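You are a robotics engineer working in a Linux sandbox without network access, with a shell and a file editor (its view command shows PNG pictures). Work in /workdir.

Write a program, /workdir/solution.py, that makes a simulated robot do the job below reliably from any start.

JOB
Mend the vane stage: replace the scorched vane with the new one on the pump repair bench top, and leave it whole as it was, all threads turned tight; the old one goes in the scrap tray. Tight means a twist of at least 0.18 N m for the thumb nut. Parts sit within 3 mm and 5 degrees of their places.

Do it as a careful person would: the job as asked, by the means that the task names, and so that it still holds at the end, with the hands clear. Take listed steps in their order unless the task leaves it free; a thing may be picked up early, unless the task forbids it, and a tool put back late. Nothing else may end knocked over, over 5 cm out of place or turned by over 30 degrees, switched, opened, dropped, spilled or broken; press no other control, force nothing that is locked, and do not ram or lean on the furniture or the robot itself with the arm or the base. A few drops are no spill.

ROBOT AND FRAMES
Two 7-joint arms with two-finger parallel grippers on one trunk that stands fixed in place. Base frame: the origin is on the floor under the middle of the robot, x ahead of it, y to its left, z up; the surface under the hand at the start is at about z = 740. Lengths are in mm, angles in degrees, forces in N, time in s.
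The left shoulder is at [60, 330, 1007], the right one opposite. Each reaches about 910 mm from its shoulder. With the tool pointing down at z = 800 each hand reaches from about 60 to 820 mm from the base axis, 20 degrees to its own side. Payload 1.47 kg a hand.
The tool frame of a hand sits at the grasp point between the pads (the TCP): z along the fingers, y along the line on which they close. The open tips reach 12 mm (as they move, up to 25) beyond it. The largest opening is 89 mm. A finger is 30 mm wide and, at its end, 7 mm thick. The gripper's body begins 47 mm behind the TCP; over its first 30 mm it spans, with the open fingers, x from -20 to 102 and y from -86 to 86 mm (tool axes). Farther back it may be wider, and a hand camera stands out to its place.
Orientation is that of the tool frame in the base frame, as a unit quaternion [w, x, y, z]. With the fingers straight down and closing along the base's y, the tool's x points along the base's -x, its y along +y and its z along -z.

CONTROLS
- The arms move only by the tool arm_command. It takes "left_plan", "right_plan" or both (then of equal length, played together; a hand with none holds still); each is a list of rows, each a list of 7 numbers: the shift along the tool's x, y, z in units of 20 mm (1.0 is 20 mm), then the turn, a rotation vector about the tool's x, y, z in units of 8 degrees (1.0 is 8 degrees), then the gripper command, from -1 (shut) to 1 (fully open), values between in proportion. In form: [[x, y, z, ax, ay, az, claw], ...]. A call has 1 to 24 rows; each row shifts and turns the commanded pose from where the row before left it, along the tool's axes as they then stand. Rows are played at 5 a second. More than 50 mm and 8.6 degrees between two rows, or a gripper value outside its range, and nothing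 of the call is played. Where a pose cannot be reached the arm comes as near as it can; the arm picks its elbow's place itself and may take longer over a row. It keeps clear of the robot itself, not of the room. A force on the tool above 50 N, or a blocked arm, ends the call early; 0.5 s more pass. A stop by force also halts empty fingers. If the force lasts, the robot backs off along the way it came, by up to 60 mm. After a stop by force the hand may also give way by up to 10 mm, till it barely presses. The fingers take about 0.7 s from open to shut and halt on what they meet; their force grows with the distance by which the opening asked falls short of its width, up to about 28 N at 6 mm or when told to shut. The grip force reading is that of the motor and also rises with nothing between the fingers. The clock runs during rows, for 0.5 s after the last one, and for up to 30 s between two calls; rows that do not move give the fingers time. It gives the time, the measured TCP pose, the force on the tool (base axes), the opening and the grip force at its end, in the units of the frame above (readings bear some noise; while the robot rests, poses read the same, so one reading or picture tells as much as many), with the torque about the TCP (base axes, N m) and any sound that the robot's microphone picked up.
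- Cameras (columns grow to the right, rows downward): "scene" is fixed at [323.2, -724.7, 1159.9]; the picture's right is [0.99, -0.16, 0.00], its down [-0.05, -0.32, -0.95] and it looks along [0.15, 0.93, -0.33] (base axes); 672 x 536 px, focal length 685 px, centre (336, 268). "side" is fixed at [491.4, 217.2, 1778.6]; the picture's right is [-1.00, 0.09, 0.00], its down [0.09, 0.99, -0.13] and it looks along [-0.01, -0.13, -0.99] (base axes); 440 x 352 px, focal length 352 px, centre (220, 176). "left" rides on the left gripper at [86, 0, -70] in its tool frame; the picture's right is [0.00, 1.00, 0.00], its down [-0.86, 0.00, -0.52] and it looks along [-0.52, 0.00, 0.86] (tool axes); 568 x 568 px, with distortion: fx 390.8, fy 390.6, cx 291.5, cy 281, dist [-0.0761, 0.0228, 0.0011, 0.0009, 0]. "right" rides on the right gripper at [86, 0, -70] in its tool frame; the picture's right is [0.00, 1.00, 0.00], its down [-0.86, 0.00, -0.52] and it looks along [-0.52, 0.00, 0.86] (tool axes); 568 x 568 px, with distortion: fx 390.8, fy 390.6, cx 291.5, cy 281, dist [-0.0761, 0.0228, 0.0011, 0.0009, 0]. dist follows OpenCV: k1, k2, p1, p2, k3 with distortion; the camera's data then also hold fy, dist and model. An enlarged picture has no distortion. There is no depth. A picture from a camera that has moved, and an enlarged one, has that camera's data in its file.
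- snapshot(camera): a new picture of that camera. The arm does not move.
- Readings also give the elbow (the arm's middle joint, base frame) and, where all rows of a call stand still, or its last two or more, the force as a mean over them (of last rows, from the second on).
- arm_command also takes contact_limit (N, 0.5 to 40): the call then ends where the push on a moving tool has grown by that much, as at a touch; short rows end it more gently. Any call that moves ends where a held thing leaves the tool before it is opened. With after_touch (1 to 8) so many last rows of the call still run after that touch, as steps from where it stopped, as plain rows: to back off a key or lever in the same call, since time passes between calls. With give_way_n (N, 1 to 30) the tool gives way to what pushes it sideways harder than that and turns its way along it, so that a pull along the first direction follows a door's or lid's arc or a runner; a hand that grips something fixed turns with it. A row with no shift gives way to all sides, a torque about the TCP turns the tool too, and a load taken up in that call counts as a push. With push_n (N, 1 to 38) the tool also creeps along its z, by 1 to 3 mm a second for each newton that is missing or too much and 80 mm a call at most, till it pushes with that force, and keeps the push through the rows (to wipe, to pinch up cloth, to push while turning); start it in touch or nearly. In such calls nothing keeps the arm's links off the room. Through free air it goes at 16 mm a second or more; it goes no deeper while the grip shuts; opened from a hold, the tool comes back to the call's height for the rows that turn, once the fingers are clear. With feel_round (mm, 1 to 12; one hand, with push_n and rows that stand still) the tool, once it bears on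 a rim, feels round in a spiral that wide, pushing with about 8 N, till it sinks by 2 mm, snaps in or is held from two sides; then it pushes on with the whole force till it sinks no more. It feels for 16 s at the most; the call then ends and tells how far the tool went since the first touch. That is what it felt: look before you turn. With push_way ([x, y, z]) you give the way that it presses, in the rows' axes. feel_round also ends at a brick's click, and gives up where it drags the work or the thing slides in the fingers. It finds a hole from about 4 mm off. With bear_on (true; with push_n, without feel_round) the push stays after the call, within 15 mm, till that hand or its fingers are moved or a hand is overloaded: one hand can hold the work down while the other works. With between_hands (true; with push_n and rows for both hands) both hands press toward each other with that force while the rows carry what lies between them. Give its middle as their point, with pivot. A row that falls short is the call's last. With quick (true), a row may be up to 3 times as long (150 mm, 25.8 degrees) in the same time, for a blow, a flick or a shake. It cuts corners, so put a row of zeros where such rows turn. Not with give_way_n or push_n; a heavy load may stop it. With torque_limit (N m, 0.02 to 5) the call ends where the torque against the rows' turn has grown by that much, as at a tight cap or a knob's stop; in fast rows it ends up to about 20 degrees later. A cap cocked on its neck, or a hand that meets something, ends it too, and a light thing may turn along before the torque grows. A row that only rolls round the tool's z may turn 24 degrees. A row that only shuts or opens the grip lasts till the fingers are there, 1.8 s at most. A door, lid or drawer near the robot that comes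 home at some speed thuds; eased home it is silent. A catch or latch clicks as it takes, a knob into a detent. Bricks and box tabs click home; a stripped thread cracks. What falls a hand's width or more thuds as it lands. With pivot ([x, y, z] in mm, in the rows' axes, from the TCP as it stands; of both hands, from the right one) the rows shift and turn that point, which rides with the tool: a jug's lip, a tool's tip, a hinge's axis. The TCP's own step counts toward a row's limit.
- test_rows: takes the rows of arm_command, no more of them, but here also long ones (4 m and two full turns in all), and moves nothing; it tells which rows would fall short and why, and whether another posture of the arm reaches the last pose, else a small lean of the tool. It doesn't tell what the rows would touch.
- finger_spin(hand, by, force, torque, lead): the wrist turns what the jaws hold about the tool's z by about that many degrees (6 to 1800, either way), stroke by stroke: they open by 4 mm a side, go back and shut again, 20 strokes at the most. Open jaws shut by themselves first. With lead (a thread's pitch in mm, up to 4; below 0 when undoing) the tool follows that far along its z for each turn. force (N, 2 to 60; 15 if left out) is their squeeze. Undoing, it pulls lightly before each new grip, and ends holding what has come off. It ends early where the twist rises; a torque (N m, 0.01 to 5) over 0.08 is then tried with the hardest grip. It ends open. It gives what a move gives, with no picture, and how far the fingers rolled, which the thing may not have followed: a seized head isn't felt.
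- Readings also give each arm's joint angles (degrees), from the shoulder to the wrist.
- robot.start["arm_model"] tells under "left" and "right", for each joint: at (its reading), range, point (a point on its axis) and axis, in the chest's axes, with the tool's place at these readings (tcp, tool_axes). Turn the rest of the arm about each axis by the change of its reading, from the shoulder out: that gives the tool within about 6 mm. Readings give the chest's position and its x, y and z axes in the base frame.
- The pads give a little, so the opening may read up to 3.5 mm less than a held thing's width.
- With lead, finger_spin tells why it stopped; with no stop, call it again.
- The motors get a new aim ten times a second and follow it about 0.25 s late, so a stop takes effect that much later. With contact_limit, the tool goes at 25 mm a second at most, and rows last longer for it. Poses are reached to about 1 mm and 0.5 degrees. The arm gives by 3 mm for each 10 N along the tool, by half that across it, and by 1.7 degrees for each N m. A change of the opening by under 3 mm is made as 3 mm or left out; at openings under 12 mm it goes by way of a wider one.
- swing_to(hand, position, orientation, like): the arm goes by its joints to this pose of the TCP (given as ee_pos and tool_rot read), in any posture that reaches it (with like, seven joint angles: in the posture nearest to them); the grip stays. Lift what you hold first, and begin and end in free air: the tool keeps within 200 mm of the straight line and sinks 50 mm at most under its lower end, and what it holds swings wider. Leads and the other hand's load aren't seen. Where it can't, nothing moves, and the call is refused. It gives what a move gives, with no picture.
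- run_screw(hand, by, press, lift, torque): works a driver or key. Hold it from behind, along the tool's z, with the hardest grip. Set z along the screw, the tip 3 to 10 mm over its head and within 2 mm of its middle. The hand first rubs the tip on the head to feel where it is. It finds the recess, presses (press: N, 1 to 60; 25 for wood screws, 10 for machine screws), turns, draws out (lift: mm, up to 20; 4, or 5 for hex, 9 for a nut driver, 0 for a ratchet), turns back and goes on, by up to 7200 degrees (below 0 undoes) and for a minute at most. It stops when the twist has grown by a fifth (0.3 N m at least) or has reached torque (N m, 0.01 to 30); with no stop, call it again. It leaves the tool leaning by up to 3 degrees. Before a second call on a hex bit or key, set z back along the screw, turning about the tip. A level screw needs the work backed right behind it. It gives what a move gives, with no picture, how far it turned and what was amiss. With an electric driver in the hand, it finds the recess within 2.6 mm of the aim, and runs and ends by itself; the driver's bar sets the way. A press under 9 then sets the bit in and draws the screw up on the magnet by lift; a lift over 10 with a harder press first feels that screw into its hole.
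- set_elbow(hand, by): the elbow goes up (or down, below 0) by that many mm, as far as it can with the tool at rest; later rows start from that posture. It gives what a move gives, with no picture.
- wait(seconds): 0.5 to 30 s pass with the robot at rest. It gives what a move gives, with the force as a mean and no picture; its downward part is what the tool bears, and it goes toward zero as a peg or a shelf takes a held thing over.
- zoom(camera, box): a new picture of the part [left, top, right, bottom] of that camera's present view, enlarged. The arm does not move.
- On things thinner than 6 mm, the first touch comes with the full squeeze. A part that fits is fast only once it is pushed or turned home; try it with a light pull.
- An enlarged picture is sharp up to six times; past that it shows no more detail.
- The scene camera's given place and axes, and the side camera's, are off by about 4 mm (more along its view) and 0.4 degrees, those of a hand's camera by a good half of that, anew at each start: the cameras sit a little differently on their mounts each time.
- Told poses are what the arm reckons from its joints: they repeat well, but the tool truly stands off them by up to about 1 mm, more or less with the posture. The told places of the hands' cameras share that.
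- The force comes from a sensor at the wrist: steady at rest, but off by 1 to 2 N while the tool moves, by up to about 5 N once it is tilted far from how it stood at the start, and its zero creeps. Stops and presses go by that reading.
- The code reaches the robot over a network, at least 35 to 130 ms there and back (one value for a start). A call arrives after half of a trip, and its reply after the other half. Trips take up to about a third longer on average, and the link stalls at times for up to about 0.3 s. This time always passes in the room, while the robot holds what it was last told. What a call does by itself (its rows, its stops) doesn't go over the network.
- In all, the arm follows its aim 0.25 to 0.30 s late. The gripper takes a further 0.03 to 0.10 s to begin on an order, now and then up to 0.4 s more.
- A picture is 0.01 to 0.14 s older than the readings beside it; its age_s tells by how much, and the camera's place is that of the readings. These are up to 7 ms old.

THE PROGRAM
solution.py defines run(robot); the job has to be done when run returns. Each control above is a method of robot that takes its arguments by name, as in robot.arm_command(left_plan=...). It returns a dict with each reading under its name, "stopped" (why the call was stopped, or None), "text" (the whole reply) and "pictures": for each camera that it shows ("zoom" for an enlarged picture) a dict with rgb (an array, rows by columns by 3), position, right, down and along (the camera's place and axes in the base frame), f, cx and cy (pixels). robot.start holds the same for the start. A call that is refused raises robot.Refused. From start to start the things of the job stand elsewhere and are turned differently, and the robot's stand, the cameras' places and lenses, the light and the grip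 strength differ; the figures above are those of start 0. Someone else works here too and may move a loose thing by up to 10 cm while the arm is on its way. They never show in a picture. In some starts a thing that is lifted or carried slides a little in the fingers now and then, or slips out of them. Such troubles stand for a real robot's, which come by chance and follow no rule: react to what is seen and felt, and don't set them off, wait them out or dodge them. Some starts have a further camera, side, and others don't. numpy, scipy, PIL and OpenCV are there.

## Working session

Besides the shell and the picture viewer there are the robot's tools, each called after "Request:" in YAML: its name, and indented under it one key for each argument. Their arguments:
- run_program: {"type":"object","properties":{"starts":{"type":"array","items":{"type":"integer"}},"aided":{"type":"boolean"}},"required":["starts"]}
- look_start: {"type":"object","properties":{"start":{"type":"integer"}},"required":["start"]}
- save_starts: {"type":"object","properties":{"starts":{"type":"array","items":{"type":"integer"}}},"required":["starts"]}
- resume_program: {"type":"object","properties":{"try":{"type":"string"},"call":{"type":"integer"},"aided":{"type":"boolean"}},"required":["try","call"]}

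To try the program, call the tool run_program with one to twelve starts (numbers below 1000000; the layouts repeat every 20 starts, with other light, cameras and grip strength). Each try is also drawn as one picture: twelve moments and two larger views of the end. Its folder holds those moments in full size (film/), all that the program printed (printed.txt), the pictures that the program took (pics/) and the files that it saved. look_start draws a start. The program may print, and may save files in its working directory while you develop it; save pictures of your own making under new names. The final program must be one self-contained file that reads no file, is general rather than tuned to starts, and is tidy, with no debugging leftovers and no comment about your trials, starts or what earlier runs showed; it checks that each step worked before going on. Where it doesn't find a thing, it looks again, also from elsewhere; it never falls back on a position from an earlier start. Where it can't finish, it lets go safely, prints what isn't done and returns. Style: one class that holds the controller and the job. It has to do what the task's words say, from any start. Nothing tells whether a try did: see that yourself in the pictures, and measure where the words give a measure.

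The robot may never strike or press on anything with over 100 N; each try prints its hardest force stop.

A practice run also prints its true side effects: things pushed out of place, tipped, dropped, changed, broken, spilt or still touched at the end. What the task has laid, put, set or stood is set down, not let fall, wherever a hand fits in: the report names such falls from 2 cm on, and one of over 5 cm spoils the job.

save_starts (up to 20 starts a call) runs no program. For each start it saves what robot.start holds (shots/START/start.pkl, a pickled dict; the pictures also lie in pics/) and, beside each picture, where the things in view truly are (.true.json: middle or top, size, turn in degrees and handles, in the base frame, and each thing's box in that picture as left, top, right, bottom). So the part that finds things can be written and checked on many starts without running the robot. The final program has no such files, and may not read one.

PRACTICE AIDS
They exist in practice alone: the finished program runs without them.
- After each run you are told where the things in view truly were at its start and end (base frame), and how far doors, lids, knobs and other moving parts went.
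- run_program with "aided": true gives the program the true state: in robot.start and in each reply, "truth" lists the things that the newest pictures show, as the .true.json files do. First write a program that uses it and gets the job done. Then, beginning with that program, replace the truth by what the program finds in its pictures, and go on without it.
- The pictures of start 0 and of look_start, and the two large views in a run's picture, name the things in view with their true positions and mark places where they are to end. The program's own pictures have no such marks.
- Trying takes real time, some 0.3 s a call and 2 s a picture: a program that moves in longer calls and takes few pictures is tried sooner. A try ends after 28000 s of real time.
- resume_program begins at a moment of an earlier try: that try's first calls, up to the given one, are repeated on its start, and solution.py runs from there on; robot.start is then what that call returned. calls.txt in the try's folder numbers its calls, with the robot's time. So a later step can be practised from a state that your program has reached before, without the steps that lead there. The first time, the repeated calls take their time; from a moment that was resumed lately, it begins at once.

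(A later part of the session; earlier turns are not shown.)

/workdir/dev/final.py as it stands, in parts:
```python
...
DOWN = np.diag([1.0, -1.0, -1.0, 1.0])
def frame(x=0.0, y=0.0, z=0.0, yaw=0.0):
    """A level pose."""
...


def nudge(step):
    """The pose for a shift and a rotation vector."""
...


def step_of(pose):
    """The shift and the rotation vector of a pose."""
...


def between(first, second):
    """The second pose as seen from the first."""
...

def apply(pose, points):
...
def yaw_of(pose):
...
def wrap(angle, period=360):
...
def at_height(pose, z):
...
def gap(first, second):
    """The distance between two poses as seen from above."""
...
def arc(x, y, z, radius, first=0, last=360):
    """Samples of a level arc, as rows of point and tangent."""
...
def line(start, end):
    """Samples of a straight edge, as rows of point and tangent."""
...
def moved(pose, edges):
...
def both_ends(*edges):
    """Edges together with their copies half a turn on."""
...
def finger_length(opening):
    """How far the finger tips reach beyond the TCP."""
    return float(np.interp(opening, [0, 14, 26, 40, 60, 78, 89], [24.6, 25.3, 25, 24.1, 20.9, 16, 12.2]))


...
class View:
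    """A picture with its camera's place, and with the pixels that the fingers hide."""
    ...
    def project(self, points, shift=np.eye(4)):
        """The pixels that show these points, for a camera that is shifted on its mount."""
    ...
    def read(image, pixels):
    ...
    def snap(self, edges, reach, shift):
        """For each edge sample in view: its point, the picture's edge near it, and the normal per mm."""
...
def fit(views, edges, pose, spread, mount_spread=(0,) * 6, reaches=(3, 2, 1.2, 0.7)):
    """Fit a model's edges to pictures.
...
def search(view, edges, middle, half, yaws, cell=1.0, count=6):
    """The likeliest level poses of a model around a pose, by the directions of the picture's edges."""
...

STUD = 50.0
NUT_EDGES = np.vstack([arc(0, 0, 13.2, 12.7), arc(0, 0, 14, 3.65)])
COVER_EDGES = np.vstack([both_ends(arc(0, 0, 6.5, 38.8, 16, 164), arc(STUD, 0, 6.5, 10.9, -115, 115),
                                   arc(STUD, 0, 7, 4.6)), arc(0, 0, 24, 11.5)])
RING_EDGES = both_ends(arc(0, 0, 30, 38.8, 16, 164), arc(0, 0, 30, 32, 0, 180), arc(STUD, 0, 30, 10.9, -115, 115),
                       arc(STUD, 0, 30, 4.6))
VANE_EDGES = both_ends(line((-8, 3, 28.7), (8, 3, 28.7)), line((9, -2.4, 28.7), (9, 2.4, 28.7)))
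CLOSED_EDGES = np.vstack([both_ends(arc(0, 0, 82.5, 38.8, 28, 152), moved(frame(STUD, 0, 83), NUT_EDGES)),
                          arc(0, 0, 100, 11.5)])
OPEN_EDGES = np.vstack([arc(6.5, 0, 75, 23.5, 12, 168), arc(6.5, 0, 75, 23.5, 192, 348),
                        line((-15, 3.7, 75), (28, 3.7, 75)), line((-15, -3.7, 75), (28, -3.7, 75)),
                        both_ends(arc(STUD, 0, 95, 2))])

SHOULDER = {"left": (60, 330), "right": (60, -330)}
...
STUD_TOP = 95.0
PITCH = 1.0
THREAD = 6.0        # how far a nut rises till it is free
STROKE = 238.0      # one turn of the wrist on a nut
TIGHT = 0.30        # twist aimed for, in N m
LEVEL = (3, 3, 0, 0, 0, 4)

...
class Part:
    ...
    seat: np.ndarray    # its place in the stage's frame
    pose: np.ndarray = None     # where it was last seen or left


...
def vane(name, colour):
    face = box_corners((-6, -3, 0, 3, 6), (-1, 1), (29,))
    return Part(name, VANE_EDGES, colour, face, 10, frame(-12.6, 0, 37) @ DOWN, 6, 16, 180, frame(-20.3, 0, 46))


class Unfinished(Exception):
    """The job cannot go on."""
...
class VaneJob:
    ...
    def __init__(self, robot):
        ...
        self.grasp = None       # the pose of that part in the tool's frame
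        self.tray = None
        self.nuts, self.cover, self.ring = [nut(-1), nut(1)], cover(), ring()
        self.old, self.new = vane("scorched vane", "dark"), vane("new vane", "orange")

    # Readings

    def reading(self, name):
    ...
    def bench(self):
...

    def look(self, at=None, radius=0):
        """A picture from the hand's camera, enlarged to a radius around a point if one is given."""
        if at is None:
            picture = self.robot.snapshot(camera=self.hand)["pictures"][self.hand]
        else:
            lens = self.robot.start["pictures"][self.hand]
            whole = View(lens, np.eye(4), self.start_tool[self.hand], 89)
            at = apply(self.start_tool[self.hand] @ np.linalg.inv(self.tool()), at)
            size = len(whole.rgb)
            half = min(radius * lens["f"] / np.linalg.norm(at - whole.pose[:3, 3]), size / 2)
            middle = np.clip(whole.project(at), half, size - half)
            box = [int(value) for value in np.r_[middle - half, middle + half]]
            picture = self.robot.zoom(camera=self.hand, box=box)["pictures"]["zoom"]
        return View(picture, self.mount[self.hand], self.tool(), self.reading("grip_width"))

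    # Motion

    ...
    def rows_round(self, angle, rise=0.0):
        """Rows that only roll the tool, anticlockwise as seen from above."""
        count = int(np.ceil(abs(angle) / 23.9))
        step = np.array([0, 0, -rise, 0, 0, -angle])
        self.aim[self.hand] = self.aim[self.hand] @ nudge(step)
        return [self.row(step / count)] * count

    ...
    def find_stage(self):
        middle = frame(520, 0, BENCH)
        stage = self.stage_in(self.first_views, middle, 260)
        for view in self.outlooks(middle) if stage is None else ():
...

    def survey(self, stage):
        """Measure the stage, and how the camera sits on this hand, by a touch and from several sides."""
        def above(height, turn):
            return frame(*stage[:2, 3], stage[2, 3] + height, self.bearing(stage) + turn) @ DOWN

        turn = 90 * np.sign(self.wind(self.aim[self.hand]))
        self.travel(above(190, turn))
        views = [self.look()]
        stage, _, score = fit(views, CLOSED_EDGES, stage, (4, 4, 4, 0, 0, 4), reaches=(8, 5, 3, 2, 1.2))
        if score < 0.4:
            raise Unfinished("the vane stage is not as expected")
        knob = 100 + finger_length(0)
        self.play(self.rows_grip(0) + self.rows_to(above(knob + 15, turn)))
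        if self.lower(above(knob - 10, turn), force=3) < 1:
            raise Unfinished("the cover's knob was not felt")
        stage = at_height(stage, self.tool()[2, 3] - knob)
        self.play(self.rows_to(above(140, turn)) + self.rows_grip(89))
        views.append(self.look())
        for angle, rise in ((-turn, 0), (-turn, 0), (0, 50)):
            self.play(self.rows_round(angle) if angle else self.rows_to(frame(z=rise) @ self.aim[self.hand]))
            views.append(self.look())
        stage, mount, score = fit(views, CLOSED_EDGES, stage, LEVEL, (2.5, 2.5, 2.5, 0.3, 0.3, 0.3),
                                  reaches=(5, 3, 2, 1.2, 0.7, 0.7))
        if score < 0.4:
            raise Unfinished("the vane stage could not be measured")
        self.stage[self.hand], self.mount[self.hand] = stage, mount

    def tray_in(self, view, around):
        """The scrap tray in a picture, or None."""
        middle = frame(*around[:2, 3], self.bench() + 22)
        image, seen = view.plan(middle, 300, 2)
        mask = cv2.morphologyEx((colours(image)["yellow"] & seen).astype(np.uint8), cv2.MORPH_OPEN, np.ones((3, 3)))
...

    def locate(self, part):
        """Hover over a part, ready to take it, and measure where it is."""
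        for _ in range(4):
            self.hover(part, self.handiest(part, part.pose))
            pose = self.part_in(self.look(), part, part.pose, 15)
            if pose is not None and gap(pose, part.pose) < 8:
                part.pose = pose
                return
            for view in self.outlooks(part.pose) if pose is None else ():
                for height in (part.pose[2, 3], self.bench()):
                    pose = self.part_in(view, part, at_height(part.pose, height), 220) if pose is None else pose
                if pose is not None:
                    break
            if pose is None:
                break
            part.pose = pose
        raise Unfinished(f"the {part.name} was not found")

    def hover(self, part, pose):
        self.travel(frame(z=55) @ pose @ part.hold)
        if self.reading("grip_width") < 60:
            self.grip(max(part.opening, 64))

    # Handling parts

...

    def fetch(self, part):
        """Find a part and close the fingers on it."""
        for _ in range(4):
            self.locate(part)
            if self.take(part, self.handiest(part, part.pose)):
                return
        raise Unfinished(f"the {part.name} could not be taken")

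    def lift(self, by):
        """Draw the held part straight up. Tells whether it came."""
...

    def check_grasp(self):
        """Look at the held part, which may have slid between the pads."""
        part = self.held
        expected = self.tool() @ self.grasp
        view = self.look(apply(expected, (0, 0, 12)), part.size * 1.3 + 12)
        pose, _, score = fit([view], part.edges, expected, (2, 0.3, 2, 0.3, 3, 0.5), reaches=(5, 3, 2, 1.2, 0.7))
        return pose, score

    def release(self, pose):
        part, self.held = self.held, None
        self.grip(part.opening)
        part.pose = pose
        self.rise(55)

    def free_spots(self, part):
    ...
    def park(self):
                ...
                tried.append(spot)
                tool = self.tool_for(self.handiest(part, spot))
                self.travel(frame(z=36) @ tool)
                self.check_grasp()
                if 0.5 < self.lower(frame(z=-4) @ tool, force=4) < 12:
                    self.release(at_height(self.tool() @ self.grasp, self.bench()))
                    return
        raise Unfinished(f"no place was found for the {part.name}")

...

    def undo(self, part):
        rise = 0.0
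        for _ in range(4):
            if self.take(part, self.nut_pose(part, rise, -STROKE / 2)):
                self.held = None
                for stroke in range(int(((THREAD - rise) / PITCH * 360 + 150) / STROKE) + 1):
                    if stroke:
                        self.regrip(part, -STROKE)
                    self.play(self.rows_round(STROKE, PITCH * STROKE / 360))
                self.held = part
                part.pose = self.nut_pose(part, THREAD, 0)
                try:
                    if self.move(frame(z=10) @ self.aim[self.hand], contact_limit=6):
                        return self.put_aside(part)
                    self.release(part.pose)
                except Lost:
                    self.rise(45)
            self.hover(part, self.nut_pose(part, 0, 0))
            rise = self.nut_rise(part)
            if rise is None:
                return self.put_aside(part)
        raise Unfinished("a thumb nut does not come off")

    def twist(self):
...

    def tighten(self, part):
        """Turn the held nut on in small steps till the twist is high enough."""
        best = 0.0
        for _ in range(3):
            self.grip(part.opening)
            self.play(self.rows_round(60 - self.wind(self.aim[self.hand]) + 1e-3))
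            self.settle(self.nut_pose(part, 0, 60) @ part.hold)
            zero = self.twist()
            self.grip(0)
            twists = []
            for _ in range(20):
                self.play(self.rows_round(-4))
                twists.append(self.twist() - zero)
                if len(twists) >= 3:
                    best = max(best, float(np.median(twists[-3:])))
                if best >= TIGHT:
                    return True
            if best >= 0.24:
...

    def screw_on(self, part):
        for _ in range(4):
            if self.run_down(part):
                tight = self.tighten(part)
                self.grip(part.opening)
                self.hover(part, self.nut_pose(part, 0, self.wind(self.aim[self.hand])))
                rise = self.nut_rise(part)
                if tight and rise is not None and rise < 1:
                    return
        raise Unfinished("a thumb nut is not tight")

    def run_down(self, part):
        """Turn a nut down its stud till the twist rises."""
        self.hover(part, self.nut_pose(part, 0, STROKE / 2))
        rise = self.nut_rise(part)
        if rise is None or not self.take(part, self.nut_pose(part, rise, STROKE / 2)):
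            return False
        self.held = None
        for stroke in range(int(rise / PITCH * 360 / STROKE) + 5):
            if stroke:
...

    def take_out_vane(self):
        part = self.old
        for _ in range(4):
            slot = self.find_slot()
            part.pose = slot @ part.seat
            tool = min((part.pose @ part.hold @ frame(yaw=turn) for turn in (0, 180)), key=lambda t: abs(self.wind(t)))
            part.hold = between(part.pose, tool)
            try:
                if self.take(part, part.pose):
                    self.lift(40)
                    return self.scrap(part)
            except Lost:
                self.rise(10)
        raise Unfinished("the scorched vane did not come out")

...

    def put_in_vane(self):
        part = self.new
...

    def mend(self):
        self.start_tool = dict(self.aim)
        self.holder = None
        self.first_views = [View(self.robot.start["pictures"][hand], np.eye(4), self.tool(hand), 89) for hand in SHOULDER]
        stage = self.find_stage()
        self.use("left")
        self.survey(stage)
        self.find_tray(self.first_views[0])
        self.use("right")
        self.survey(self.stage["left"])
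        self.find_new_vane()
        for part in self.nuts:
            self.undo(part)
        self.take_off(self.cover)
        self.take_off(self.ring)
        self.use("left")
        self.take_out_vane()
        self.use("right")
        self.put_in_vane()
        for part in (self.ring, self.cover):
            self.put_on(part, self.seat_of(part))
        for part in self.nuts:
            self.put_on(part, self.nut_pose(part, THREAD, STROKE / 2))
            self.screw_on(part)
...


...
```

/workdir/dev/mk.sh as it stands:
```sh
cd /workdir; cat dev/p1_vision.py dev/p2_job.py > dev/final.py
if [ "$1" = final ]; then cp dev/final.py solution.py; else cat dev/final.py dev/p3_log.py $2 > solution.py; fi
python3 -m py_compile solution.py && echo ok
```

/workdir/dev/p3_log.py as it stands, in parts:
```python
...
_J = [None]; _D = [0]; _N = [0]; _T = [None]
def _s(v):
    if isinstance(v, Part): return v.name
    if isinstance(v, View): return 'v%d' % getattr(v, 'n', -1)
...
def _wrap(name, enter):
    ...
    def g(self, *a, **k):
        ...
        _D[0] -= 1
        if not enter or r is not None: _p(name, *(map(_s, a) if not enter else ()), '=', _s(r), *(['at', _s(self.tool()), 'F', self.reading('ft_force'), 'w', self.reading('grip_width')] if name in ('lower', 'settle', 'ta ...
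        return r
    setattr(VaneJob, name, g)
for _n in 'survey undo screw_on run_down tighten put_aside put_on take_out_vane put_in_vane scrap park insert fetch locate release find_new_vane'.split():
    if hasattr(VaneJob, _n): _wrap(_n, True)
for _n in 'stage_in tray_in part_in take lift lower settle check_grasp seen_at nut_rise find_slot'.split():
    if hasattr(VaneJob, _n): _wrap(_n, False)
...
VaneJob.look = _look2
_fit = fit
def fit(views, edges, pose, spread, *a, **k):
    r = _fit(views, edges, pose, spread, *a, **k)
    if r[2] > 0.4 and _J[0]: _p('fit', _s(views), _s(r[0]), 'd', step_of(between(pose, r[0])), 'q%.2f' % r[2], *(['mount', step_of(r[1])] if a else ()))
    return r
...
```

View /workdir/v.png

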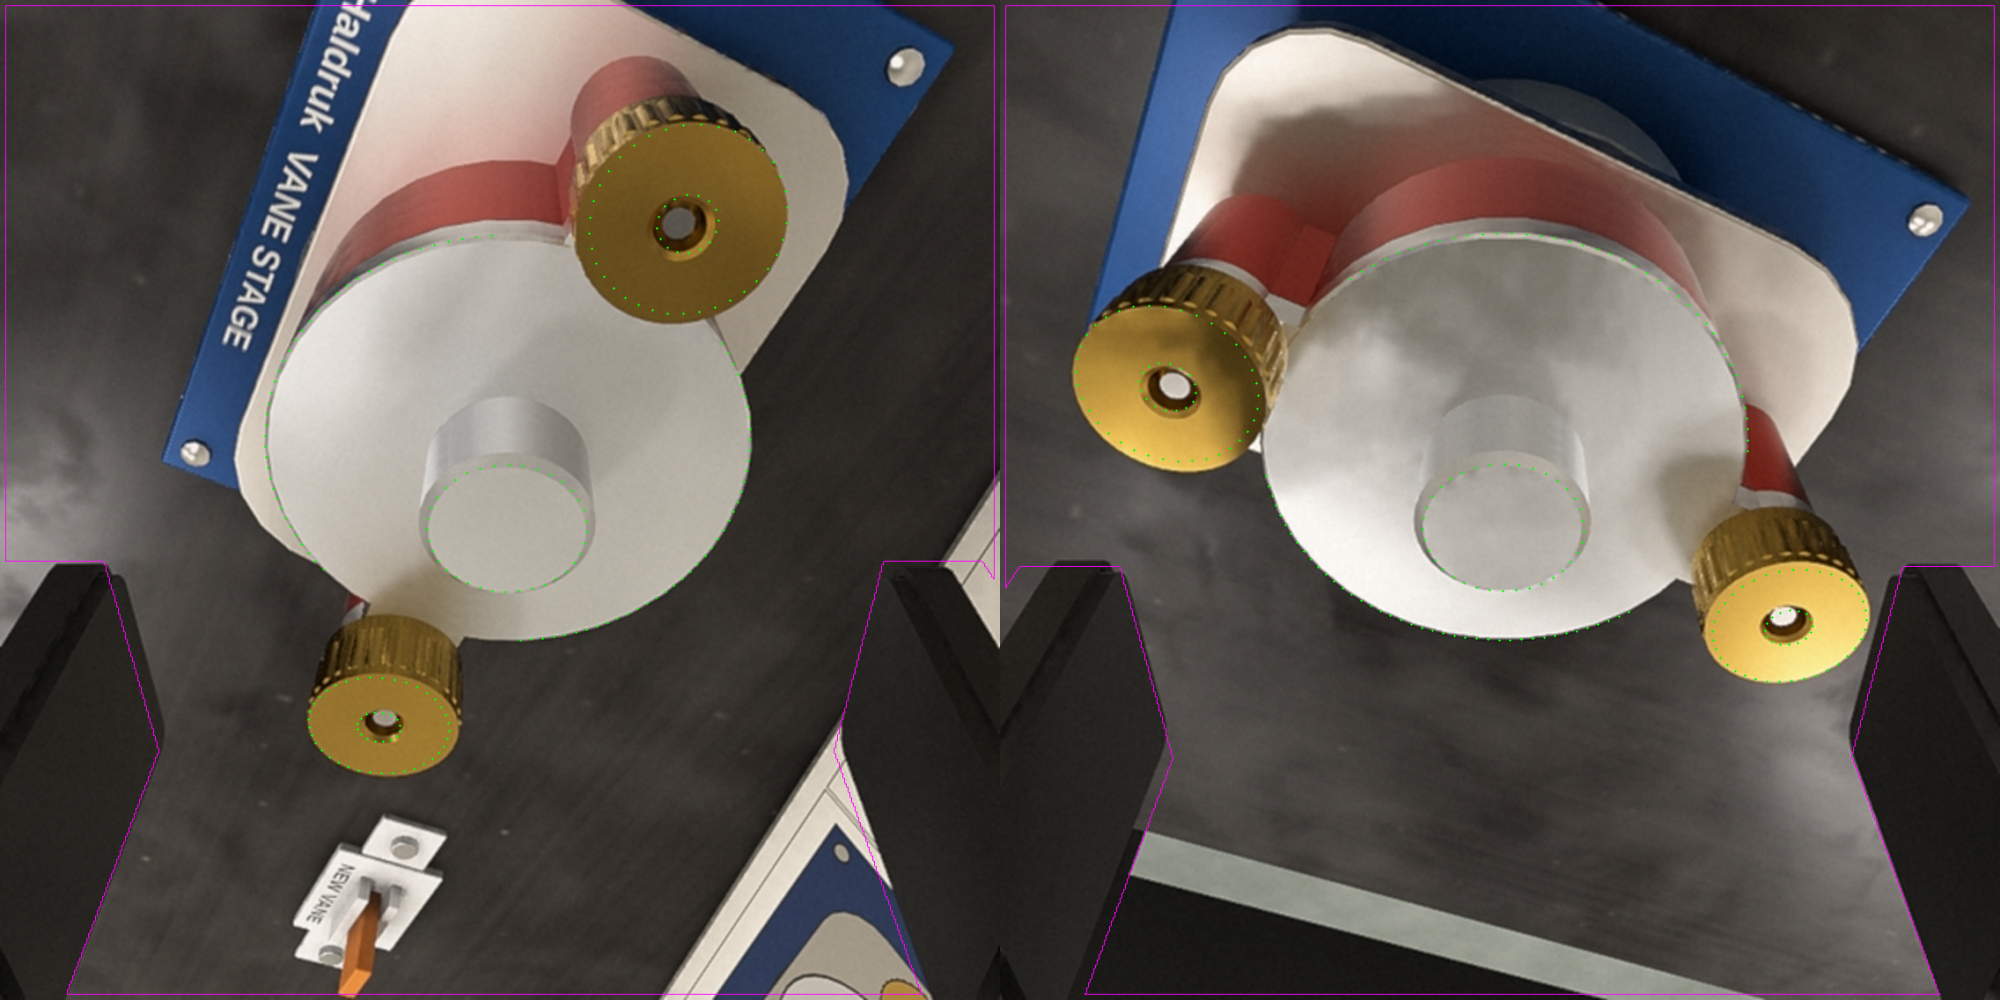

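```bash
cd /workdir/dev; cat > t3.py <<'EOF'
from lv import *
import copy
names='rc zc rn zn rh zh rk zk stud'.split(); g0=np.array([38.3,83,12.7,97,3.7,97,11.5,100,50.])
def circ(x,z,r,n,a=0,b=360):
    t=np.radians(a+(b-a)*(np.arange(n)+.5)/n); return np.c_[x+r*np.cos(t),r*np.sin(t),z+0*t,-np.sin(t),np.cos(t),0*t]
def model(g): return np.vstack([both_ends(circ(0,g[1],g[0],40,28,152),circ(g[8],g[3],g[2],40),circ(g[8],g[5],g[4],16)),circ(0,g[7],g[6],36)])
runs=(('017_start1',(546,50)),('017_start3',(496,0)),('017_start4',(546,-100)),('017_start7',(596,50)))
for run,c in runs:
    vs=[V(run,n) for n in range(1,12)]; S=frame(*c,740,90)
    P,M,q=fit(vs,model(g0),S,LEVEL,(2.5,2.5,2.5,.3,.3,.3),reaches=(5,3,2,1.2,.7,.5))
    print(run,step_of(between(S,P)),step_of(M),round(q,2))
    x=np.zeros(18)
    def un(x): 
        g=g0+x[9:]; g[3]=97; return P@frame(x[0],x[1],0,x[2]),M@nudge(x[3:9]),model(g)
    for it in range(4):
        p,m,E=un(x); ms=[v.snap(moved(p,E),.5,m) for v in vs]
        def res(x):
            p,m,E=un(x); return np.concatenate([((v.project(apply(p,E[f,:3]),m)-px)*nm).sum(1) for v,(_,f,px,nm) in zip(vs,ms)])
        x=least_squares(lambda x:np.r_[res(x),x*.01],x,loss='cauchy',f_scale=.12).x
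    p,m,E=un(x); print('   ',step_of(between(S,p))[[0,1,5]],step_of(m),dict(zip(names,np.round(g0+x[9:],2).tolist())),np.percentile(abs(res(x)),[50,80]))
    out=[]
    for v in vs:
        w=copy.copy(v); w.pose=v.pose@m
        out.append(step_of(between(p,fit([w],E,p,(3,3,0,0,0,3),reaches=(1.2,.7,.5,.4))[0]))[[0,1,5]])
    print(np.array(out).T)
EOF
python3 t3.py
```

```text
017_start1 [-0.9   0.5   0.    0.    0.    0.17] [-1.98  0.45 -0.92  0.06 -0.29  0.07] 0.79
    [-0.89  0.5  -2.43] [ 1.89  0.13 -1.43 -0.03 -1.63  2.27] {'rc': 38.38, 'zc': 83.0, 'rn': 13.01, 'zn': 97.0, 'rh': 4.11, 'zh': 97.06, 'rk': 11.46, 'zk': 99.97, 'stud': 49.95} [0.1  0.21]
[[-0.12 -0.28  0.14  0.14 -0.02  0.24  0.06  0.1  -0.15 -0.09  0.01]
 [-0.12 -0.02 -0.11 -0.09 -0.08  0.22 -0.01  0.02  0.    0.16  0.08]
 [-0.02 -0.06 -0.    0.05  0.06 -0.03 -0.    0.    0.03 -0.02 -0.01]]
017_start3 [ 1.89  0.63  0.    0.    0.   -0.1 ] [ 1.89  0.12 -0.17  0.05 -0.02  0.18] 0.79
    [ 1.88  0.59 -3.51] [ 7.22  0.11 -0.72 -0.03 -1.85  3.24] {'rc': 38.41, 'zc': 83.09, 'rn': 13.05, 'zn': 97.0, 'rh': 4.1, 'zh': 97.04, 'rk': 11.48, 'zk': 99.98, 'stud': 50.03} [0.1  0.19]
[[-0.   -0.16  0.05  0.01 -0.01  0.18 -0.16 -0.05  0.18 -0.06  0.  ]
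 [-0.07 -0.15  0.11 -0.13 -0.05  0.08  0.07  0.03  0.06 -0.04  0.07]
 [-0.1  -0.06  0.01  0.04  0.03 -0.01  0.04  0.03  0.01  0.02 -0.08]]
017_start4 [ 0.85 -1.53  0.    0.    0.    0.5 ] [ 0.53  1.53 -3.56  0.04 -0.02 -0.54] 0.8
    [ 0.86 -1.2  17.4 ] [-24.9    4.56  -2.46   0.01   8.77 -15.02] {'rc': 38.42, 'zc': 82.99, 'rn': 13.03, 'zn': 97.0, 'rh': 4.12, 'zh': 97.05, 'rk': 11.48, 'zk': 100.1, 'stud': 50.03} [0.1  0.23]
[[ 0.03 -0.01 -0.04  0.05  0.05  0.29  0.04 -0.02 -0.09 -0.   -0.13]
 [ 0.08 -0.03  0.08 -0.12  0.07  0.22 -0.01  0.16 -0.36  0.01 -0.15]
 [ 0.    0.03 -0.03 -0.01 -0.08 -0.02  0.05  0.07 -0.01  0.01  0.03]]
017_start7 [-0.78  0.31  0.    0.    0.   -0.4 ] [-0.7   0.74 -4.04  0.04 -0.36 -0.11] 0.78
    [-0.83  0.34  6.99] [-12.01   1.08  -5.1   -0.08   3.45  -6.36] {'rc': 38.62, 'zc': 83.03, 'rn': 13.13, 'zn': 97.0, 'rh': 4.1, 'zh': 97.08, 'rk': 11.53, 'zk': 99.98, 'stud': 50.29} [0.1  0.22]
[[-0.31  0.02  0.03 -0.    0.08 -0.06  0.02 -0.15  0.11 -0.18  0.15]
 [-0.25  0.07 -0.04 -0.12  0.03  0.09 -0.2   0.01  0.05  0.    0.07]
 [-0.08 -0.06  0.01  0.03  0.01 -0.06 -0.01 -0.03  0.04 -0.01 -0.01]]
```

```bash
cd /workdir/dev; cat > t4.py <<'EOF'
from lv import *
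def circ(x,z,r,n,a=0,b=360):
    t=np.radians(a+(b-a)*(np.arange(n)+.5)/n); return np.c_[x+r*np.cos(t),r*np.sin(t),z+0*t,-np.sin(t),np.cos(t),0*t]
def go(run,n,P,model,g0,names):
    v=V(run,n); g0=np.array(g0,float)
    P,_,q=fit([v],model(g0),P,(3,3,3,1,1,3),reaches=(3,2,1.2,.7))
    x=np.zeros(6+len(g0))
    def un(x): return P@nudge(x[:6]),model(g0+x[6:])
    for it in range(4):
        p,E=un(x); _,f,px,nm=v.snap(moved(p,E),.6,np.eye(4))
        def res(x):
            p,E=un(x); return ((v.project(apply(p,E[f,:3]))-px)*nm).sum(1)
        x=least_squares(lambda x:np.r_[res(x),x*.05],x,loss='cauchy',f_scale=.12).x
    print(run,n,dict(zip(names.split(),np.round(g0+x[6:],2).tolist())),np.percentile(abs(res(x)),[50,80]),step_of(un(x)[0]))
cov=lambda g:np.vstack([both_ends(circ(0,7,g[0],50,16,164),circ(50,7,g[1],24,-115,115),circ(50,7,g[2],16)),circ(0,24,11.5,36)])
rng=lambda g:both_ends(circ(0,30,g[0],50,16,164),circ(0,30,g[1],50,0,180),circ(50,30,g[2],24,-115,115),circ(50,30,g[3],16))
def opn(g): return np.vstack([circ(g[0],75,g[1],40,12,168),circ(g[0],75,g[1],40,192,348),line((-15,g[2],75),(28,g[2],75)),line((-15,-g[2],75),(28,-g[2],75)),both_ends(circ(50,g[4],g[3],16))])
for run,n,P in (('014_start1',15,frame(433.6,-80.2,775.4,90.4)),('014_start2',28,frame(445.9,51.1,847.7,89.8)),('014_start2',29,frame(446.3,50.4,816,89.8))): go(run,n,P,cov,(38.4,10.6,4.6),'rim ear hole')
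for run,n,P in (('014_start1',17,frame(393.4,179.5,774.6,90.5)),('014_start2',25,frame(446.4,50.7,847.6,89.8)),('014_start2',26,frame(446.3,50.4,786,89.8))): go(run,n,P,rng,(38.6,32,10.8,4.6),'rim bore ear hole')
for run,n,P in (('014_start1',18,frame(546.2,50.6,739.7,90.6)),('014_start1',20,frame(545.6,48.7,739.8,90.2)),('014_start2',18,frame(446,50,740,90)),('014_start2',20,frame(446,50,740,90))): go(run,n,P,opn,(6.5,23.5,3.7,2,95),'cu r slot rs zs')
EOF
python3 t4.py; grep -n "" ../runs/014_start1/calls.txt | sed -n '48,56p' | cut -c1-200
```

```text
014_start1 15 {'rim': 38.94, 'ear': 11.09, 'hole': 3.58} [0.08 0.26] [433.59 -80.47 774.54  -1.04   0.27  90.39]
014_start2 28 {'rim': 39.15, 'ear': 11.2, 'hole': 4.67} [0.06 0.22] [445.89  50.32 846.35  -0.44   0.42  89.73]
014_start2 29 {'rim': 38.45, 'ear': 11.06, 'hole': 4.64} [0.05 0.22] [446.24  50.02 815.87   0.15   0.11  89.55]
014_start1 17 {'rim': 38.94, 'bore': 32.03, 'ear': 11.0, 'hole': 4.58} [0.03 0.08] [393.41 179.27 774.4   -0.47  -0.67  90.51]
014_start2 25 {'rim': 38.9, 'bore': 31.96, 'ear': 10.98, 'hole': 4.58} [0.04 0.09] [446.36  50.57 847.56   0.15   0.27  89.79]
014_start2 26 {'rim': 38.9, 'bore': 32.03, 'ear': 10.98, 'hole': 4.58} [0.04 0.1 ] [446.87  51.09 785.94   0.17  -0.06  89.82]
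014_start1 18 {'cu': 6.63, 'r': 23.53, 'slot': 3.67, 'rs': 1.99, 'zs': 95.6} [0.05 0.15] [545.61  51.16 738.56   0.38   0.23  90.69]
014_start1 20 {'cu': 6.32, 'r': 23.42, 'slot': 3.63, 'rs': 2.16, 'zs': 94.33} [0.05 0.13] [546.05  47.77 739.11  -0.5    0.12  90.36]
014_start2 18 {'cu': 6.14, 'r': 23.5, 'slot': 3.72, 'rs': 2.05, 'zs': 94.87} [0.08 0.18] [445.47  48.85 740.22  -0.13   0.85  89.22]
014_start2 20 {'cu': 5.3, 'r': 23.88, 'slot': 3.72, 'rs': 2.01, 'zs': 96.54} [0.06 0.16] [446.6   48.82 736.98  -0.51   0.18  89.85]
48:48 71.8 s arm_command
49:49 74.4 s arm_command
50:50 78.3 s arm_command
51:51 80.9 s arm_command
52:52 84.9 s arm_command
53:53 87.7 s arm_command
54:54 91.5 s arm_command
55:55 94.2 s arm_command
56:56 98.0 s arm_command
```

```bash
cd /workdir; python3 - <<'EOF'
import re
s=open('dev/p1_vision.py').read()
i=s.index('STUD = 50.0')
s=s[:i]+'''STUD = 50.0
NUT_EDGES = np.vstack([arc(0, 0, 14, 13), arc(0, 0, 14, 4.1)])
COVER_EDGES = np.vstack([both_ends(arc(0, 0, 6.7, 38.7, 16, 164), arc(STUD, 0, 7, 11, -115, 115),
                                   arc(STUD, 0, 7, 4.6)), arc(0, 0, 24, 11.5)])
RING_EDGES = both_ends(arc(0, 0, 30, 38.95, 16, 164), arc(0, 0, 30, 32, 0, 180), arc(STUD, 0, 30, 11, -115, 115),
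                       arc(STUD, 0, 30, 4.6))
VANE_EDGES = both_ends(line((-8, 3, 28.7), (8, 3, 28.7)), line((9, -2.4, 28.7), (9, 2.4, 28.7)))
CLOSED_EDGES = np.vstack([both_ends(arc(0, 0, 83, 38.4, 28, 152), moved(frame(STUD, 0, 83), NUT_EDGES)),
                          arc(0, 0, 100, 11.5)])
OPEN_EDGES = np.vstack([arc(6.3, 0, 75, 23.5, 12, 168), arc(6.3, 0, 75, 23.5, 192, 348),
                        line((-15, 3.7, 75), (28, 3.7, 75)), line((-15, -3.7, 75), (28, -3.7, 75)),
                        both_ends(arc(STUD, 0, 95, 2))])
'''
s=s.replace('[24.6, 25.3','[24.4, 25.3')
open('dev/p1_vision.py','w').write(s)

s=open('dev/p2_job.py').read()
def sub(name,new):
    global s
    m=re.search(r'\n    def %s\(.*?(?=\n    def |\n    # |\n    @|\n\ndef )'%name,s,re.S); assert m,name
    s=s[:m.start()]+('\n'+new.strip('\n')+'\n' if new else '')+s[m.end():]
sub('look','''
    def look(self, at=None, radius=0):
        """A picture from the hand's camera at rest, enlarged to a radius around a point if one is given."""
        self.state = self.robot.wait(seconds=0.5)
        if at is None:
            picture = self.robot.snapshot(camera=self.hand)["pictures"][self.hand]
        else:
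            whole, tool = self.first_views[self.hand], self.first_tools[self.hand]
            at = apply(tool @ np.linalg.inv(self.tool()), at)
            size = len(whole.rgb)
            half = min(radius * whole.focal[0] / np.linalg.norm(at - whole.pose[:3, 3]), size / 2)
            middle = np.clip(whole.project(at), half, size - half)
            box = [int(value) for value in np.r_[middle - half, middle + half]]
            picture = self.robot.zoom(camera=self.hand, box=box)["pictures"]["zoom"]
        return View(picture, self.mount[self.hand], self.tool(), self.reading("grip_width"))
''')
s=s.replace('''        self.tray = None
''','''        self.tray = None
        self.holder = None
        self.first_tools = dict(self.aim)
        self.first_views = {hand: View(robot.start["pictures"][hand], np.eye(4), self.tool(hand), 89)
                            for hand in SHOULDER}
''')
sub('settle','''
    def rows_true(self, share=1.0):
        """A row that makes up for what the tool stands off its aim."""
        aim = self.aim[self.hand]
        return [self.row(np.r_[share * (aim[:3, 3] - self.tool()[:3, 3]) @ aim[:3, :3], 0, 0, 0])]

    def miss(self):
        """How far the tool stands off its aim. The arm moves in steps of about a millimetre."""
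        off = self.tool()[:3, 3] - self.aim[self.hand][:3, 3]
        return float(np.linalg.norm(off * (1, 1, 0.5)))

    def settle(self, target):
        """Go to a pose close by, and correct what the arm leaves over."""
        self.move(target)
        for _ in range(3):
            if self.miss() < 0.65 or np.linalg.norm(self.reading("ft_force")) > 6:
                break
            self.play(self.rows_true(0.7))
''')
sub('survey','''
    def survey(self, stage):
        """Measure the stage, and how the camera sits on this hand, by a touch and from several sides."""
        def above(height, turn, along=0):
            return frame(*apply(stage, (along, 0, height)), self.bearing(stage) + turn) @ DOWN

        def look():
            return self.look(apply(stage, (0, 0, 90)), 74)

        turn = 90 * np.sign(self.wind(self.aim[self.hand]))
        self.travel(above(190, turn))
        views = [look()]
        stage, _, score = fit(views, CLOSED_EDGES, stage, (4, 4, 4, 0, 0, 4), reaches=(8, 5, 3, 2, 1.2))
        if score < 0.4:
            raise Unfinished("the vane stage is not as expected")
        knob = 100 + finger_length(0)
        self.play(self.rows_grip(0) + self.rows_to(above(knob + 15, turn)))
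        if self.lower(above(knob - 10, turn), force=3) < 1:
            raise Unfinished("the cover's knob was not felt")
        stage = at_height(stage, self.tool()[2, 3] - knob)
        self.play(self.rows_to(above(140, turn)) + self.rows_grip(89))
        for roll, height, along in ((0, 140, 0), (-turn, 150, -45), (0, 150, 45), (-turn, 140, 0), (0, 190, 0)):
            turn += roll
            self.play(self.rows_round(roll) + self.rows_to(above(height, turn, along)))
            views.append(look())
        stage, mount, score = fit(views, CLOSED_EDGES, stage, LEVEL, (2.5, 2.5, 3, 0.4, 0.4, 0.4),
                                  reaches=(5, 3, 2, 1.2, 0.7, 0.5))
        if score < 0.4:
            raise Unfinished("the vane stage could not be measured")
        self.stage[self.hand], self.mount[self.hand] = stage, mount
'''.replace('''        for roll, height, along in ((0, 140, 0), (-turn, 150, -45), (0, 150, 45), (-turn, 140, 0), (0, 190, 0)):
            turn += roll
''','''        for roll, height, along in ((0, 140, 0), (-turn, 150, -45), (0, 150, 45), (-turn, 140, 0), (0, 190, 0)):
            turn += roll
'''))
s=s.replace('''        count = int(np.ceil(abs(angle) / 23.9))
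''','''        count = int(np.ceil(abs(angle) / 23.9))
''').replace('return [self.row(step / count)] * count','return [self.row(step / count) for _ in range(count)]')
s=s.replace("stage = self.stage_in(self.first_views, middle, 260)","stage = self.stage_in(self.first_views.values(), middle, 260)")
sub('locate','''
    def locate(self, part):
        """Hover over a part, ready to take it, and measure where it is."""
        for _ in range(4):
            self.hover(part, self.handiest(part, part.pose))
            view = self.look(apply(part.pose, (0, 0, 15)), part.size + 25)
            pose = self.part_in(view, part, part.pose, 15)
            if pose is not None and gap(pose, part.pose) < 8:
                part.pose = pose
                return
            for view in self.outlooks(part.pose) if pose is None else ():
                for height in (part.pose[2, 3], self.bench()):
                    pose = self.part_in(view, part, at_height(part.pose, height), 220) if pose is None else pose
                if pose is not None:
                    break
            if pose is None:
                break
            part.pose = pose
        raise Unfinished(f"the {part.name} was not found")
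''')
sub('hover','''
    def hover(self, part, pose):
        self.travel(frame(z=50) @ pose @ part.hold)
        if self.reading("grip_width") < 45:
            self.grip(max(part.opening, 50))
''')
sub('take','''
    def reach_for(self, part, tool):
        """Bring the open fingers down around a part. Tells whether they got there."""
        self.travel(frame(z=50) @ tool)
        self.play(self.rows_grip(part.opening) + self.rows_to(frame(z=30) @ tool))
        self.settle(frame(z=22) @ tool)
        if self.lower(tool) < 2:
            self.settle(tool)
            return True
        self.rise(35)
        return False

    def take(self, part, pose, hold=None):
        """Close the fingers on a part. Tells whether they hold it."""
        if not self.reach_for(part, pose @ (part.hold if hold is None else hold)):
            return False
        self.grip(0)
        if not self.gripping(part):
            self.grip(part.opening)
            self.rise(50)
            return False
        self.holding(part, pose)
        return True

    def holding(self, part, pose):
        """Note how a part lies in the fingers, which centre it and turn flat faces square."""
        self.held, self.grasp = part, between(self.tool(), pose)
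        self.grasp[1, 3] = 0
        if part.flat:
            self.grasp = self.grasp @ frame(yaw=wrap(yaw_of(self.tool()) - yaw_of(pose), 180))
''')
s=s.replace("    pose: np.ndarray = None     # where","    flat: bool = False  # held by flat faces\n    pose: np.ndarray = None     # where")
s=s.replace("frame(-12.6, 0, 37) @ DOWN, 6, 16, 180, frame(-20.3, 0, 46))","frame(-11.8, 0, 37) @ DOWN, 6, 20, 180,\n                frame(-20.5, 0, 46), flat=True)")
sub('fetch','''
    def fetch(self, part):
        """Find a part and lift it clear of what it stands on."""
        for _ in range(4):
            self.locate(part)
            if self.take(part, self.handiest(part, part.pose)):
                return self.lift()
        raise Unfinished(f"the {part.name} could not be taken")
''')
sub('lift','''
    def lift(self, force=14):
        """Draw the held part straight up, clear of the studs if it is on the stage."""
        foot = (self.tool() @ self.grasp)[2, 3] - self.bench()
        by = max(STUD_TOP + 4 - foot, 8) if foot > 40 else 14
        return self.move(frame(z=by) @ self.aim[self.hand], contact_limit=force)
''')
sub('check_grasp','''
    def check_grasp(self):
        """Look at the held part, which may have slid between the pads."""
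        part = self.held
        view = self.look(apply(self.tool() @ self.grasp, (0, 0, 12)), part.size * 1.3 + 12)
        spread = (2, 0.3, 2, 0.3, 3, 0.5 if part.period == 180 else 0)
        pose, _, score = fit([view], part.edges, self.tool() @ self.grasp, spread, reaches=(5, 3, 2, 1.2, 0.7))
        off = step_of(between(self.tool() @ self.grasp, pose))
        if score > 0.7 and not part.flat:
            self.grasp = between(self.tool(), pose)
        return off, score
''')
sub('release','''
    def release(self, pose):
        part, self.held = self.held, None
        part.pose = pose
        self.play(self.rows_grip(part.opening) + self.rows_to(frame(z=50) @ self.aim[self.hand]))
''')
sub('insert','''
    def probe(self, seat, depth, tries):
        """Lower the held part to this height over its seat, at one offset after the other till it gets there."""
        start = self.tool()[2, 3] - self.tool_for(seat)[2, 3]
        for x, y in tries:
            tool = self.tool_for(seat @ frame(x, y))
            self.settle(frame(z=start) @ tool)
            height = self.lower(frame(z=depth - 3) @ tool, force=6) - 3
            if height < 2.5:
                return True
            start = min(start, depth + height + 2)
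            self.rise(2)
        return False

    def insert(self, seat, entry, depth, tries):
        """Bring the held part over its seat and lower it; it meets something this far above the seat."""
        self.travel(frame(z=entry + 14) @ self.tool_for(seat))
        self.check_grasp()
        self.move(frame(z=entry + 4) @ self.tool_for(seat))
        return self.probe(seat, depth, tries)
''')
sub('regrip','''
    def regrip(self, part, rise, wind):
        """Let a nut on its stud go and roll the wrist. Gives the rows that take it again."""
        tool = self.nut_pose(part, rise, wind) @ part.hold
        rows = self.rows_grip(part.opening) + self.rows_round(wind - self.wind(self.aim[self.hand]))
        self.play(rows + self.rows_to(tool))
        return (self.rows_true(0.7) if self.miss() > 0.65 else []) + self.rows_grip(0)

    def stroke(self, part, rise, angle, **limits):
        """Turn a nut on its stud with a new grip, following the thread. Tells whether it went all the way."""
        rows = self.regrip(part, rise, -angle / 2)
        turned = self.play(rows + self.rows_round(angle, PITCH * angle / 360), **limits)
        if not self.gripping(part):
            raise Unfinished("the thumb nut is not between the fingers")
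        return turned
''')
sub('undo','''
    def undo(self, part):
        """Turn a nut off its stud and lay it aside."""
        rise = 0.0
        for _ in range(4):
            if self.reach_for(part, self.nut_pose(part, rise, -STROKE / 2) @ part.hold):
                while rise < THREAD + 0.4:
                    self.stroke(part, rise, STROKE)
                    rise += PITCH * STROKE / 360
                part.pose = self.nut_pose(part, THREAD, STROKE / 2)
                self.holding(part, part.pose)
                try:
                    if self.lift(force=6):
                        return self.put_aside(part)
                    self.release(part.pose)
                except Lost:
                    self.rise(45)
            self.hover(part, self.nut_pose(part, 0, 0))
            rise = self.nut_rise(part)
            if rise is None:
                return self.put_aside(part)
        raise Unfinished("a thumb nut does not come off")
''')
sub('tighten','''
    def tighten(self, part):
        """Turn a seated nut on in small steps till the twist is high enough."""
        best = 0.0
        for _ in range(3):
            rows = self.regrip(part, 0, 40)
            zero = self.twist()
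            self.play(rows)
            twists = []
            while len(twists) < 20 and best < TIGHT:
                self.play(self.rows_round(-4))
                twists.append(self.twist() - zero)
                best = max(best, float(np.median(([0, 0] + twists)[-3:])))
            if best > 0.8 * TIGHT:
                return True
        return False
''')
sub('screw_on','''
    def screw_on(self, part):
        """Put a nut on its stud, run it down and tighten it."""
        rise = None
        for _ in range(5):
            if rise is None:
                self.bring(part, lambda: self.onto_studs(self.nut_pose(part, THREAD, STROKE / 2)))
                self.held, rise, ready = None, THREAD, True
            else:
                ready = self.reach_for(part, self.nut_pose(part, rise, STROKE / 2) @ part.hold)
            tight = ready and self.run_down(part, rise) and self.tighten(part)
            self.grip(part.opening)
            self.hover(part, self.nut_pose(part, 0, self.wind(self.aim[self.hand])))
            rise = self.nut_rise(part)
            if tight and rise is not None and rise < 1:
                part.pose = None
                return
        raise Unfinished("a thumb nut is not tight")
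''')
sub('run_down','''
    def run_down(self, part, rise):
        """Turn a nut down its stud till the twist rises."""
        for height in np.arange(rise, -2.5, -PITCH * STROKE / 360):
            if not self.stroke(part, max(height, 0.3), -STROKE, torque_limit=0.1) and height < 1.5:
                return True
        return False
''')
sub('put_aside','''
    def bring(self, part, deliver):
        """Fetch a part and deliver it; if it leaves the fingers on the way, find it and begin again."""
        for _ in range(5):
            try:
                if self.held is None and not self.fetch(part):
                    self.release(part.pose)
                elif deliver():
                    return
                else:
                    self.park()
            except Lost:
                self.rise(10)
        raise Unfinished(f"the {part.name} could not be brought to its place")

    def put_aside(self, part):
        self.bring(part, self.park)

    def onto_studs(self, seat):
        tries = [(0, 0), (1.3, 0), (-1.3, 0), (0, 1.3), (0, -1.3), (2.6, 0), (-2.6, 0)]
        return self.insert(seat, self.bench() + STUD_TOP - seat[2, 3], 0, tries)
''')
s=s.replace('''                    self.release(at_height(self.tool() @ self.grasp, self.bench()))
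                    return
''','''                    pose = self.tool() @ self.grasp
                    self.release(frame(*pose[:2, 3], self.bench(), yaw_of(pose)))
                    return True
''')
s=s.replace('''                tool = self.tool_for(self.handiest(part, spot))
                self.travel(frame(z=36) @ tool)
                self.check_grasp()
                if 0.5 < self.lower(frame(z=-4) @ tool, force=4) < 12:''','''                spot = self.handiest(part, spot)
                self.travel(frame(z=36) @ self.tool_for(spot))
                self.check_grasp()
                if 0.5 < self.lower(frame(z=-4) @ self.tool_for(spot), force=4) < 12:''')
sub('put_on','''
    def put_on(self, part):
        """Bring a part from the bench down over the studs."""
        seat = self.seat_of(part)
        for _ in range(3):
            self.bring(part, lambda: self.onto_studs(seat))
            self.release(seat)
            self.hover(part, seat)
            off = self.seen_at(part, seat)
            if off is not None and np.linalg.norm(off[:3]) < 2.5 and np.linalg.norm(off[3:5]) < 4:
                return
        raise Unfinished(f"the {part.name} is not in its place")
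''')
sub('take_out_vane','''
    def take_out_vane(self):
        part = self.old
        for _ in range(4):
            part.pose = self.find_slot() @ part.seat
            hold = min((part.hold @ frame(yaw=turn) for turn in (0, 180)), key=lambda h: abs(self.wind(part.pose @ h)))
            try:
                if self.take(part, part.pose, hold):
                    self.lift()
                    return self.scrap(part)
            except Lost:
                self.rise(10)
        raise Unfinished("the scorched vane did not come out")
''')
sub('put_in_vane','''
    def into_slot(self, seat):
        """Set the held vane in the slot, then draw it out till the fingers pass down beside the rotor."""
        across = [(3, 0), (3, 0.9), (3, -0.9), (3, 1.8), (3, -1.8)]
        if not self.insert(seat, 29, 22, across):
            return False
        y = between(seat, self.tool() @ self.grasp)[1, 3]
        x = FINGERS_CLEAR - between(self.slot, self.tool_for(seat))[0, 3]
        return self.probe(seat, 0, [(x - back, y) for back in (0, 0.9, 1.8, 2.7)])

    def put_in_vane(self):
        part = self.new
        self.slot = self.find_slot()
        seat = self.slot @ part.seat
        for _ in range(3):
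            self.bring(part, lambda: self.into_slot(seat))
            self.release(seat)
            self.hover(part, seat)
            off = self.seen_at(part, seat, (2, 1, 0.3, 0, 0, 4))
            if off is not None and np.linalg.norm(off[:3]) < 2 and abs(off[5]) < 3:
                return
            raise Unfinished("the new vane is askew")
        raise Unfinished("the new vane is not in its slot")
''')
s=s.replace("LEVEL = (3","FINGERS_CLEAR = -32.2   # place of the TCP along the slot at which the fingers just pass the rotor\nLEVEL = (3")
sub('mend','''
    def mend(self):
        stage = self.find_stage()
        self.use("left")
        self.survey(stage)
        self.find_tray(self.first_views["left"])
        self.use("right")
        self.survey(self.stage["left"])
        self.find_new_vane()
        for part in self.nuts:
            self.undo(part)
        self.take_off(self.cover)
        self.take_off(self.ring)
        self.use("left")
        self.take_out_vane()
        self.use("right")
        self.put_in_vane()
        self.put_on(self.ring)
        self.put_on(self.cover)
        for part in self.nuts:
            self.screw_on(part)
        self.rest()
''')
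open('dev/p2_job.py','w').write(s)
s=open('dev/p3_log.py').read()
s=s.replace("'stage_in tray_in part_in take lift lower settle check_grasp","'stage_in tray_in part_in take lift lower stroke probe check_grasp").replace("('lower', 'settle', 'take', 'lift')","('lower', 'stroke', 'take', 'lift')").replace("park insert fetch locate release","park insert fetch release into_slot")
s=s.replace("if r[2] > 0.4 and _J[0]:","if r[2] > 0.4 and _J[0] and (a or VERB):").replace("_fit = fit","_fit = fit; VERB = 0")
s=s.replace("def _s(v):","def _s(v):\n    if callable(v): return ''")
open('dev/p3_log.py','w').write(s)
EOF
sh dev/mk.sh; cd dev; python3 - <<'EOF'
from final import *
import pickle
class R: pass
for n in range(20):
    r=R(); r.start=pickle.load(open(f'../shots/{n}/start.pkl','rb')); j=VaneJob(r); o=[]
    for h in SHOULDER:
        j.hand=h; o+=[round(j.wind(j.aim[h])),r.start[h+'_joint angles'][6]]
    print(o,end=' ')
EOF
```

```text
ok
[-154, -138.0, 142, -141.3] [-168, -133.7, 144, -141.5] [-151, -138.0, 151, -150.2] [-161, -135.8, 152, -149.9] [-143, -142.8, 164, -139.1] [-146, -144.5, 163, -139.5] [-155, -152.5, 165, -139.0] [-150, -138.5, 150, -137.9] [-156, -153.2, 149, -138.1] [-146, -144.5, 168, -137.0] [-160, -136.6, 153, -148.1] [-156, -153.2, 163, -139.2] [-166, -134.4, 154, -142.6] [-154, -142.1, 161, -139.2] [-164, -152.9, 147, -139.2] [-169, -162.7, 147, -139.9] [-146, -140.8, 157, -139.9] [-164, -135.1, 141, -141.0] [-154, -144.7, 163, -139.3] [-159, -146.8, 146, -139.8] 
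```

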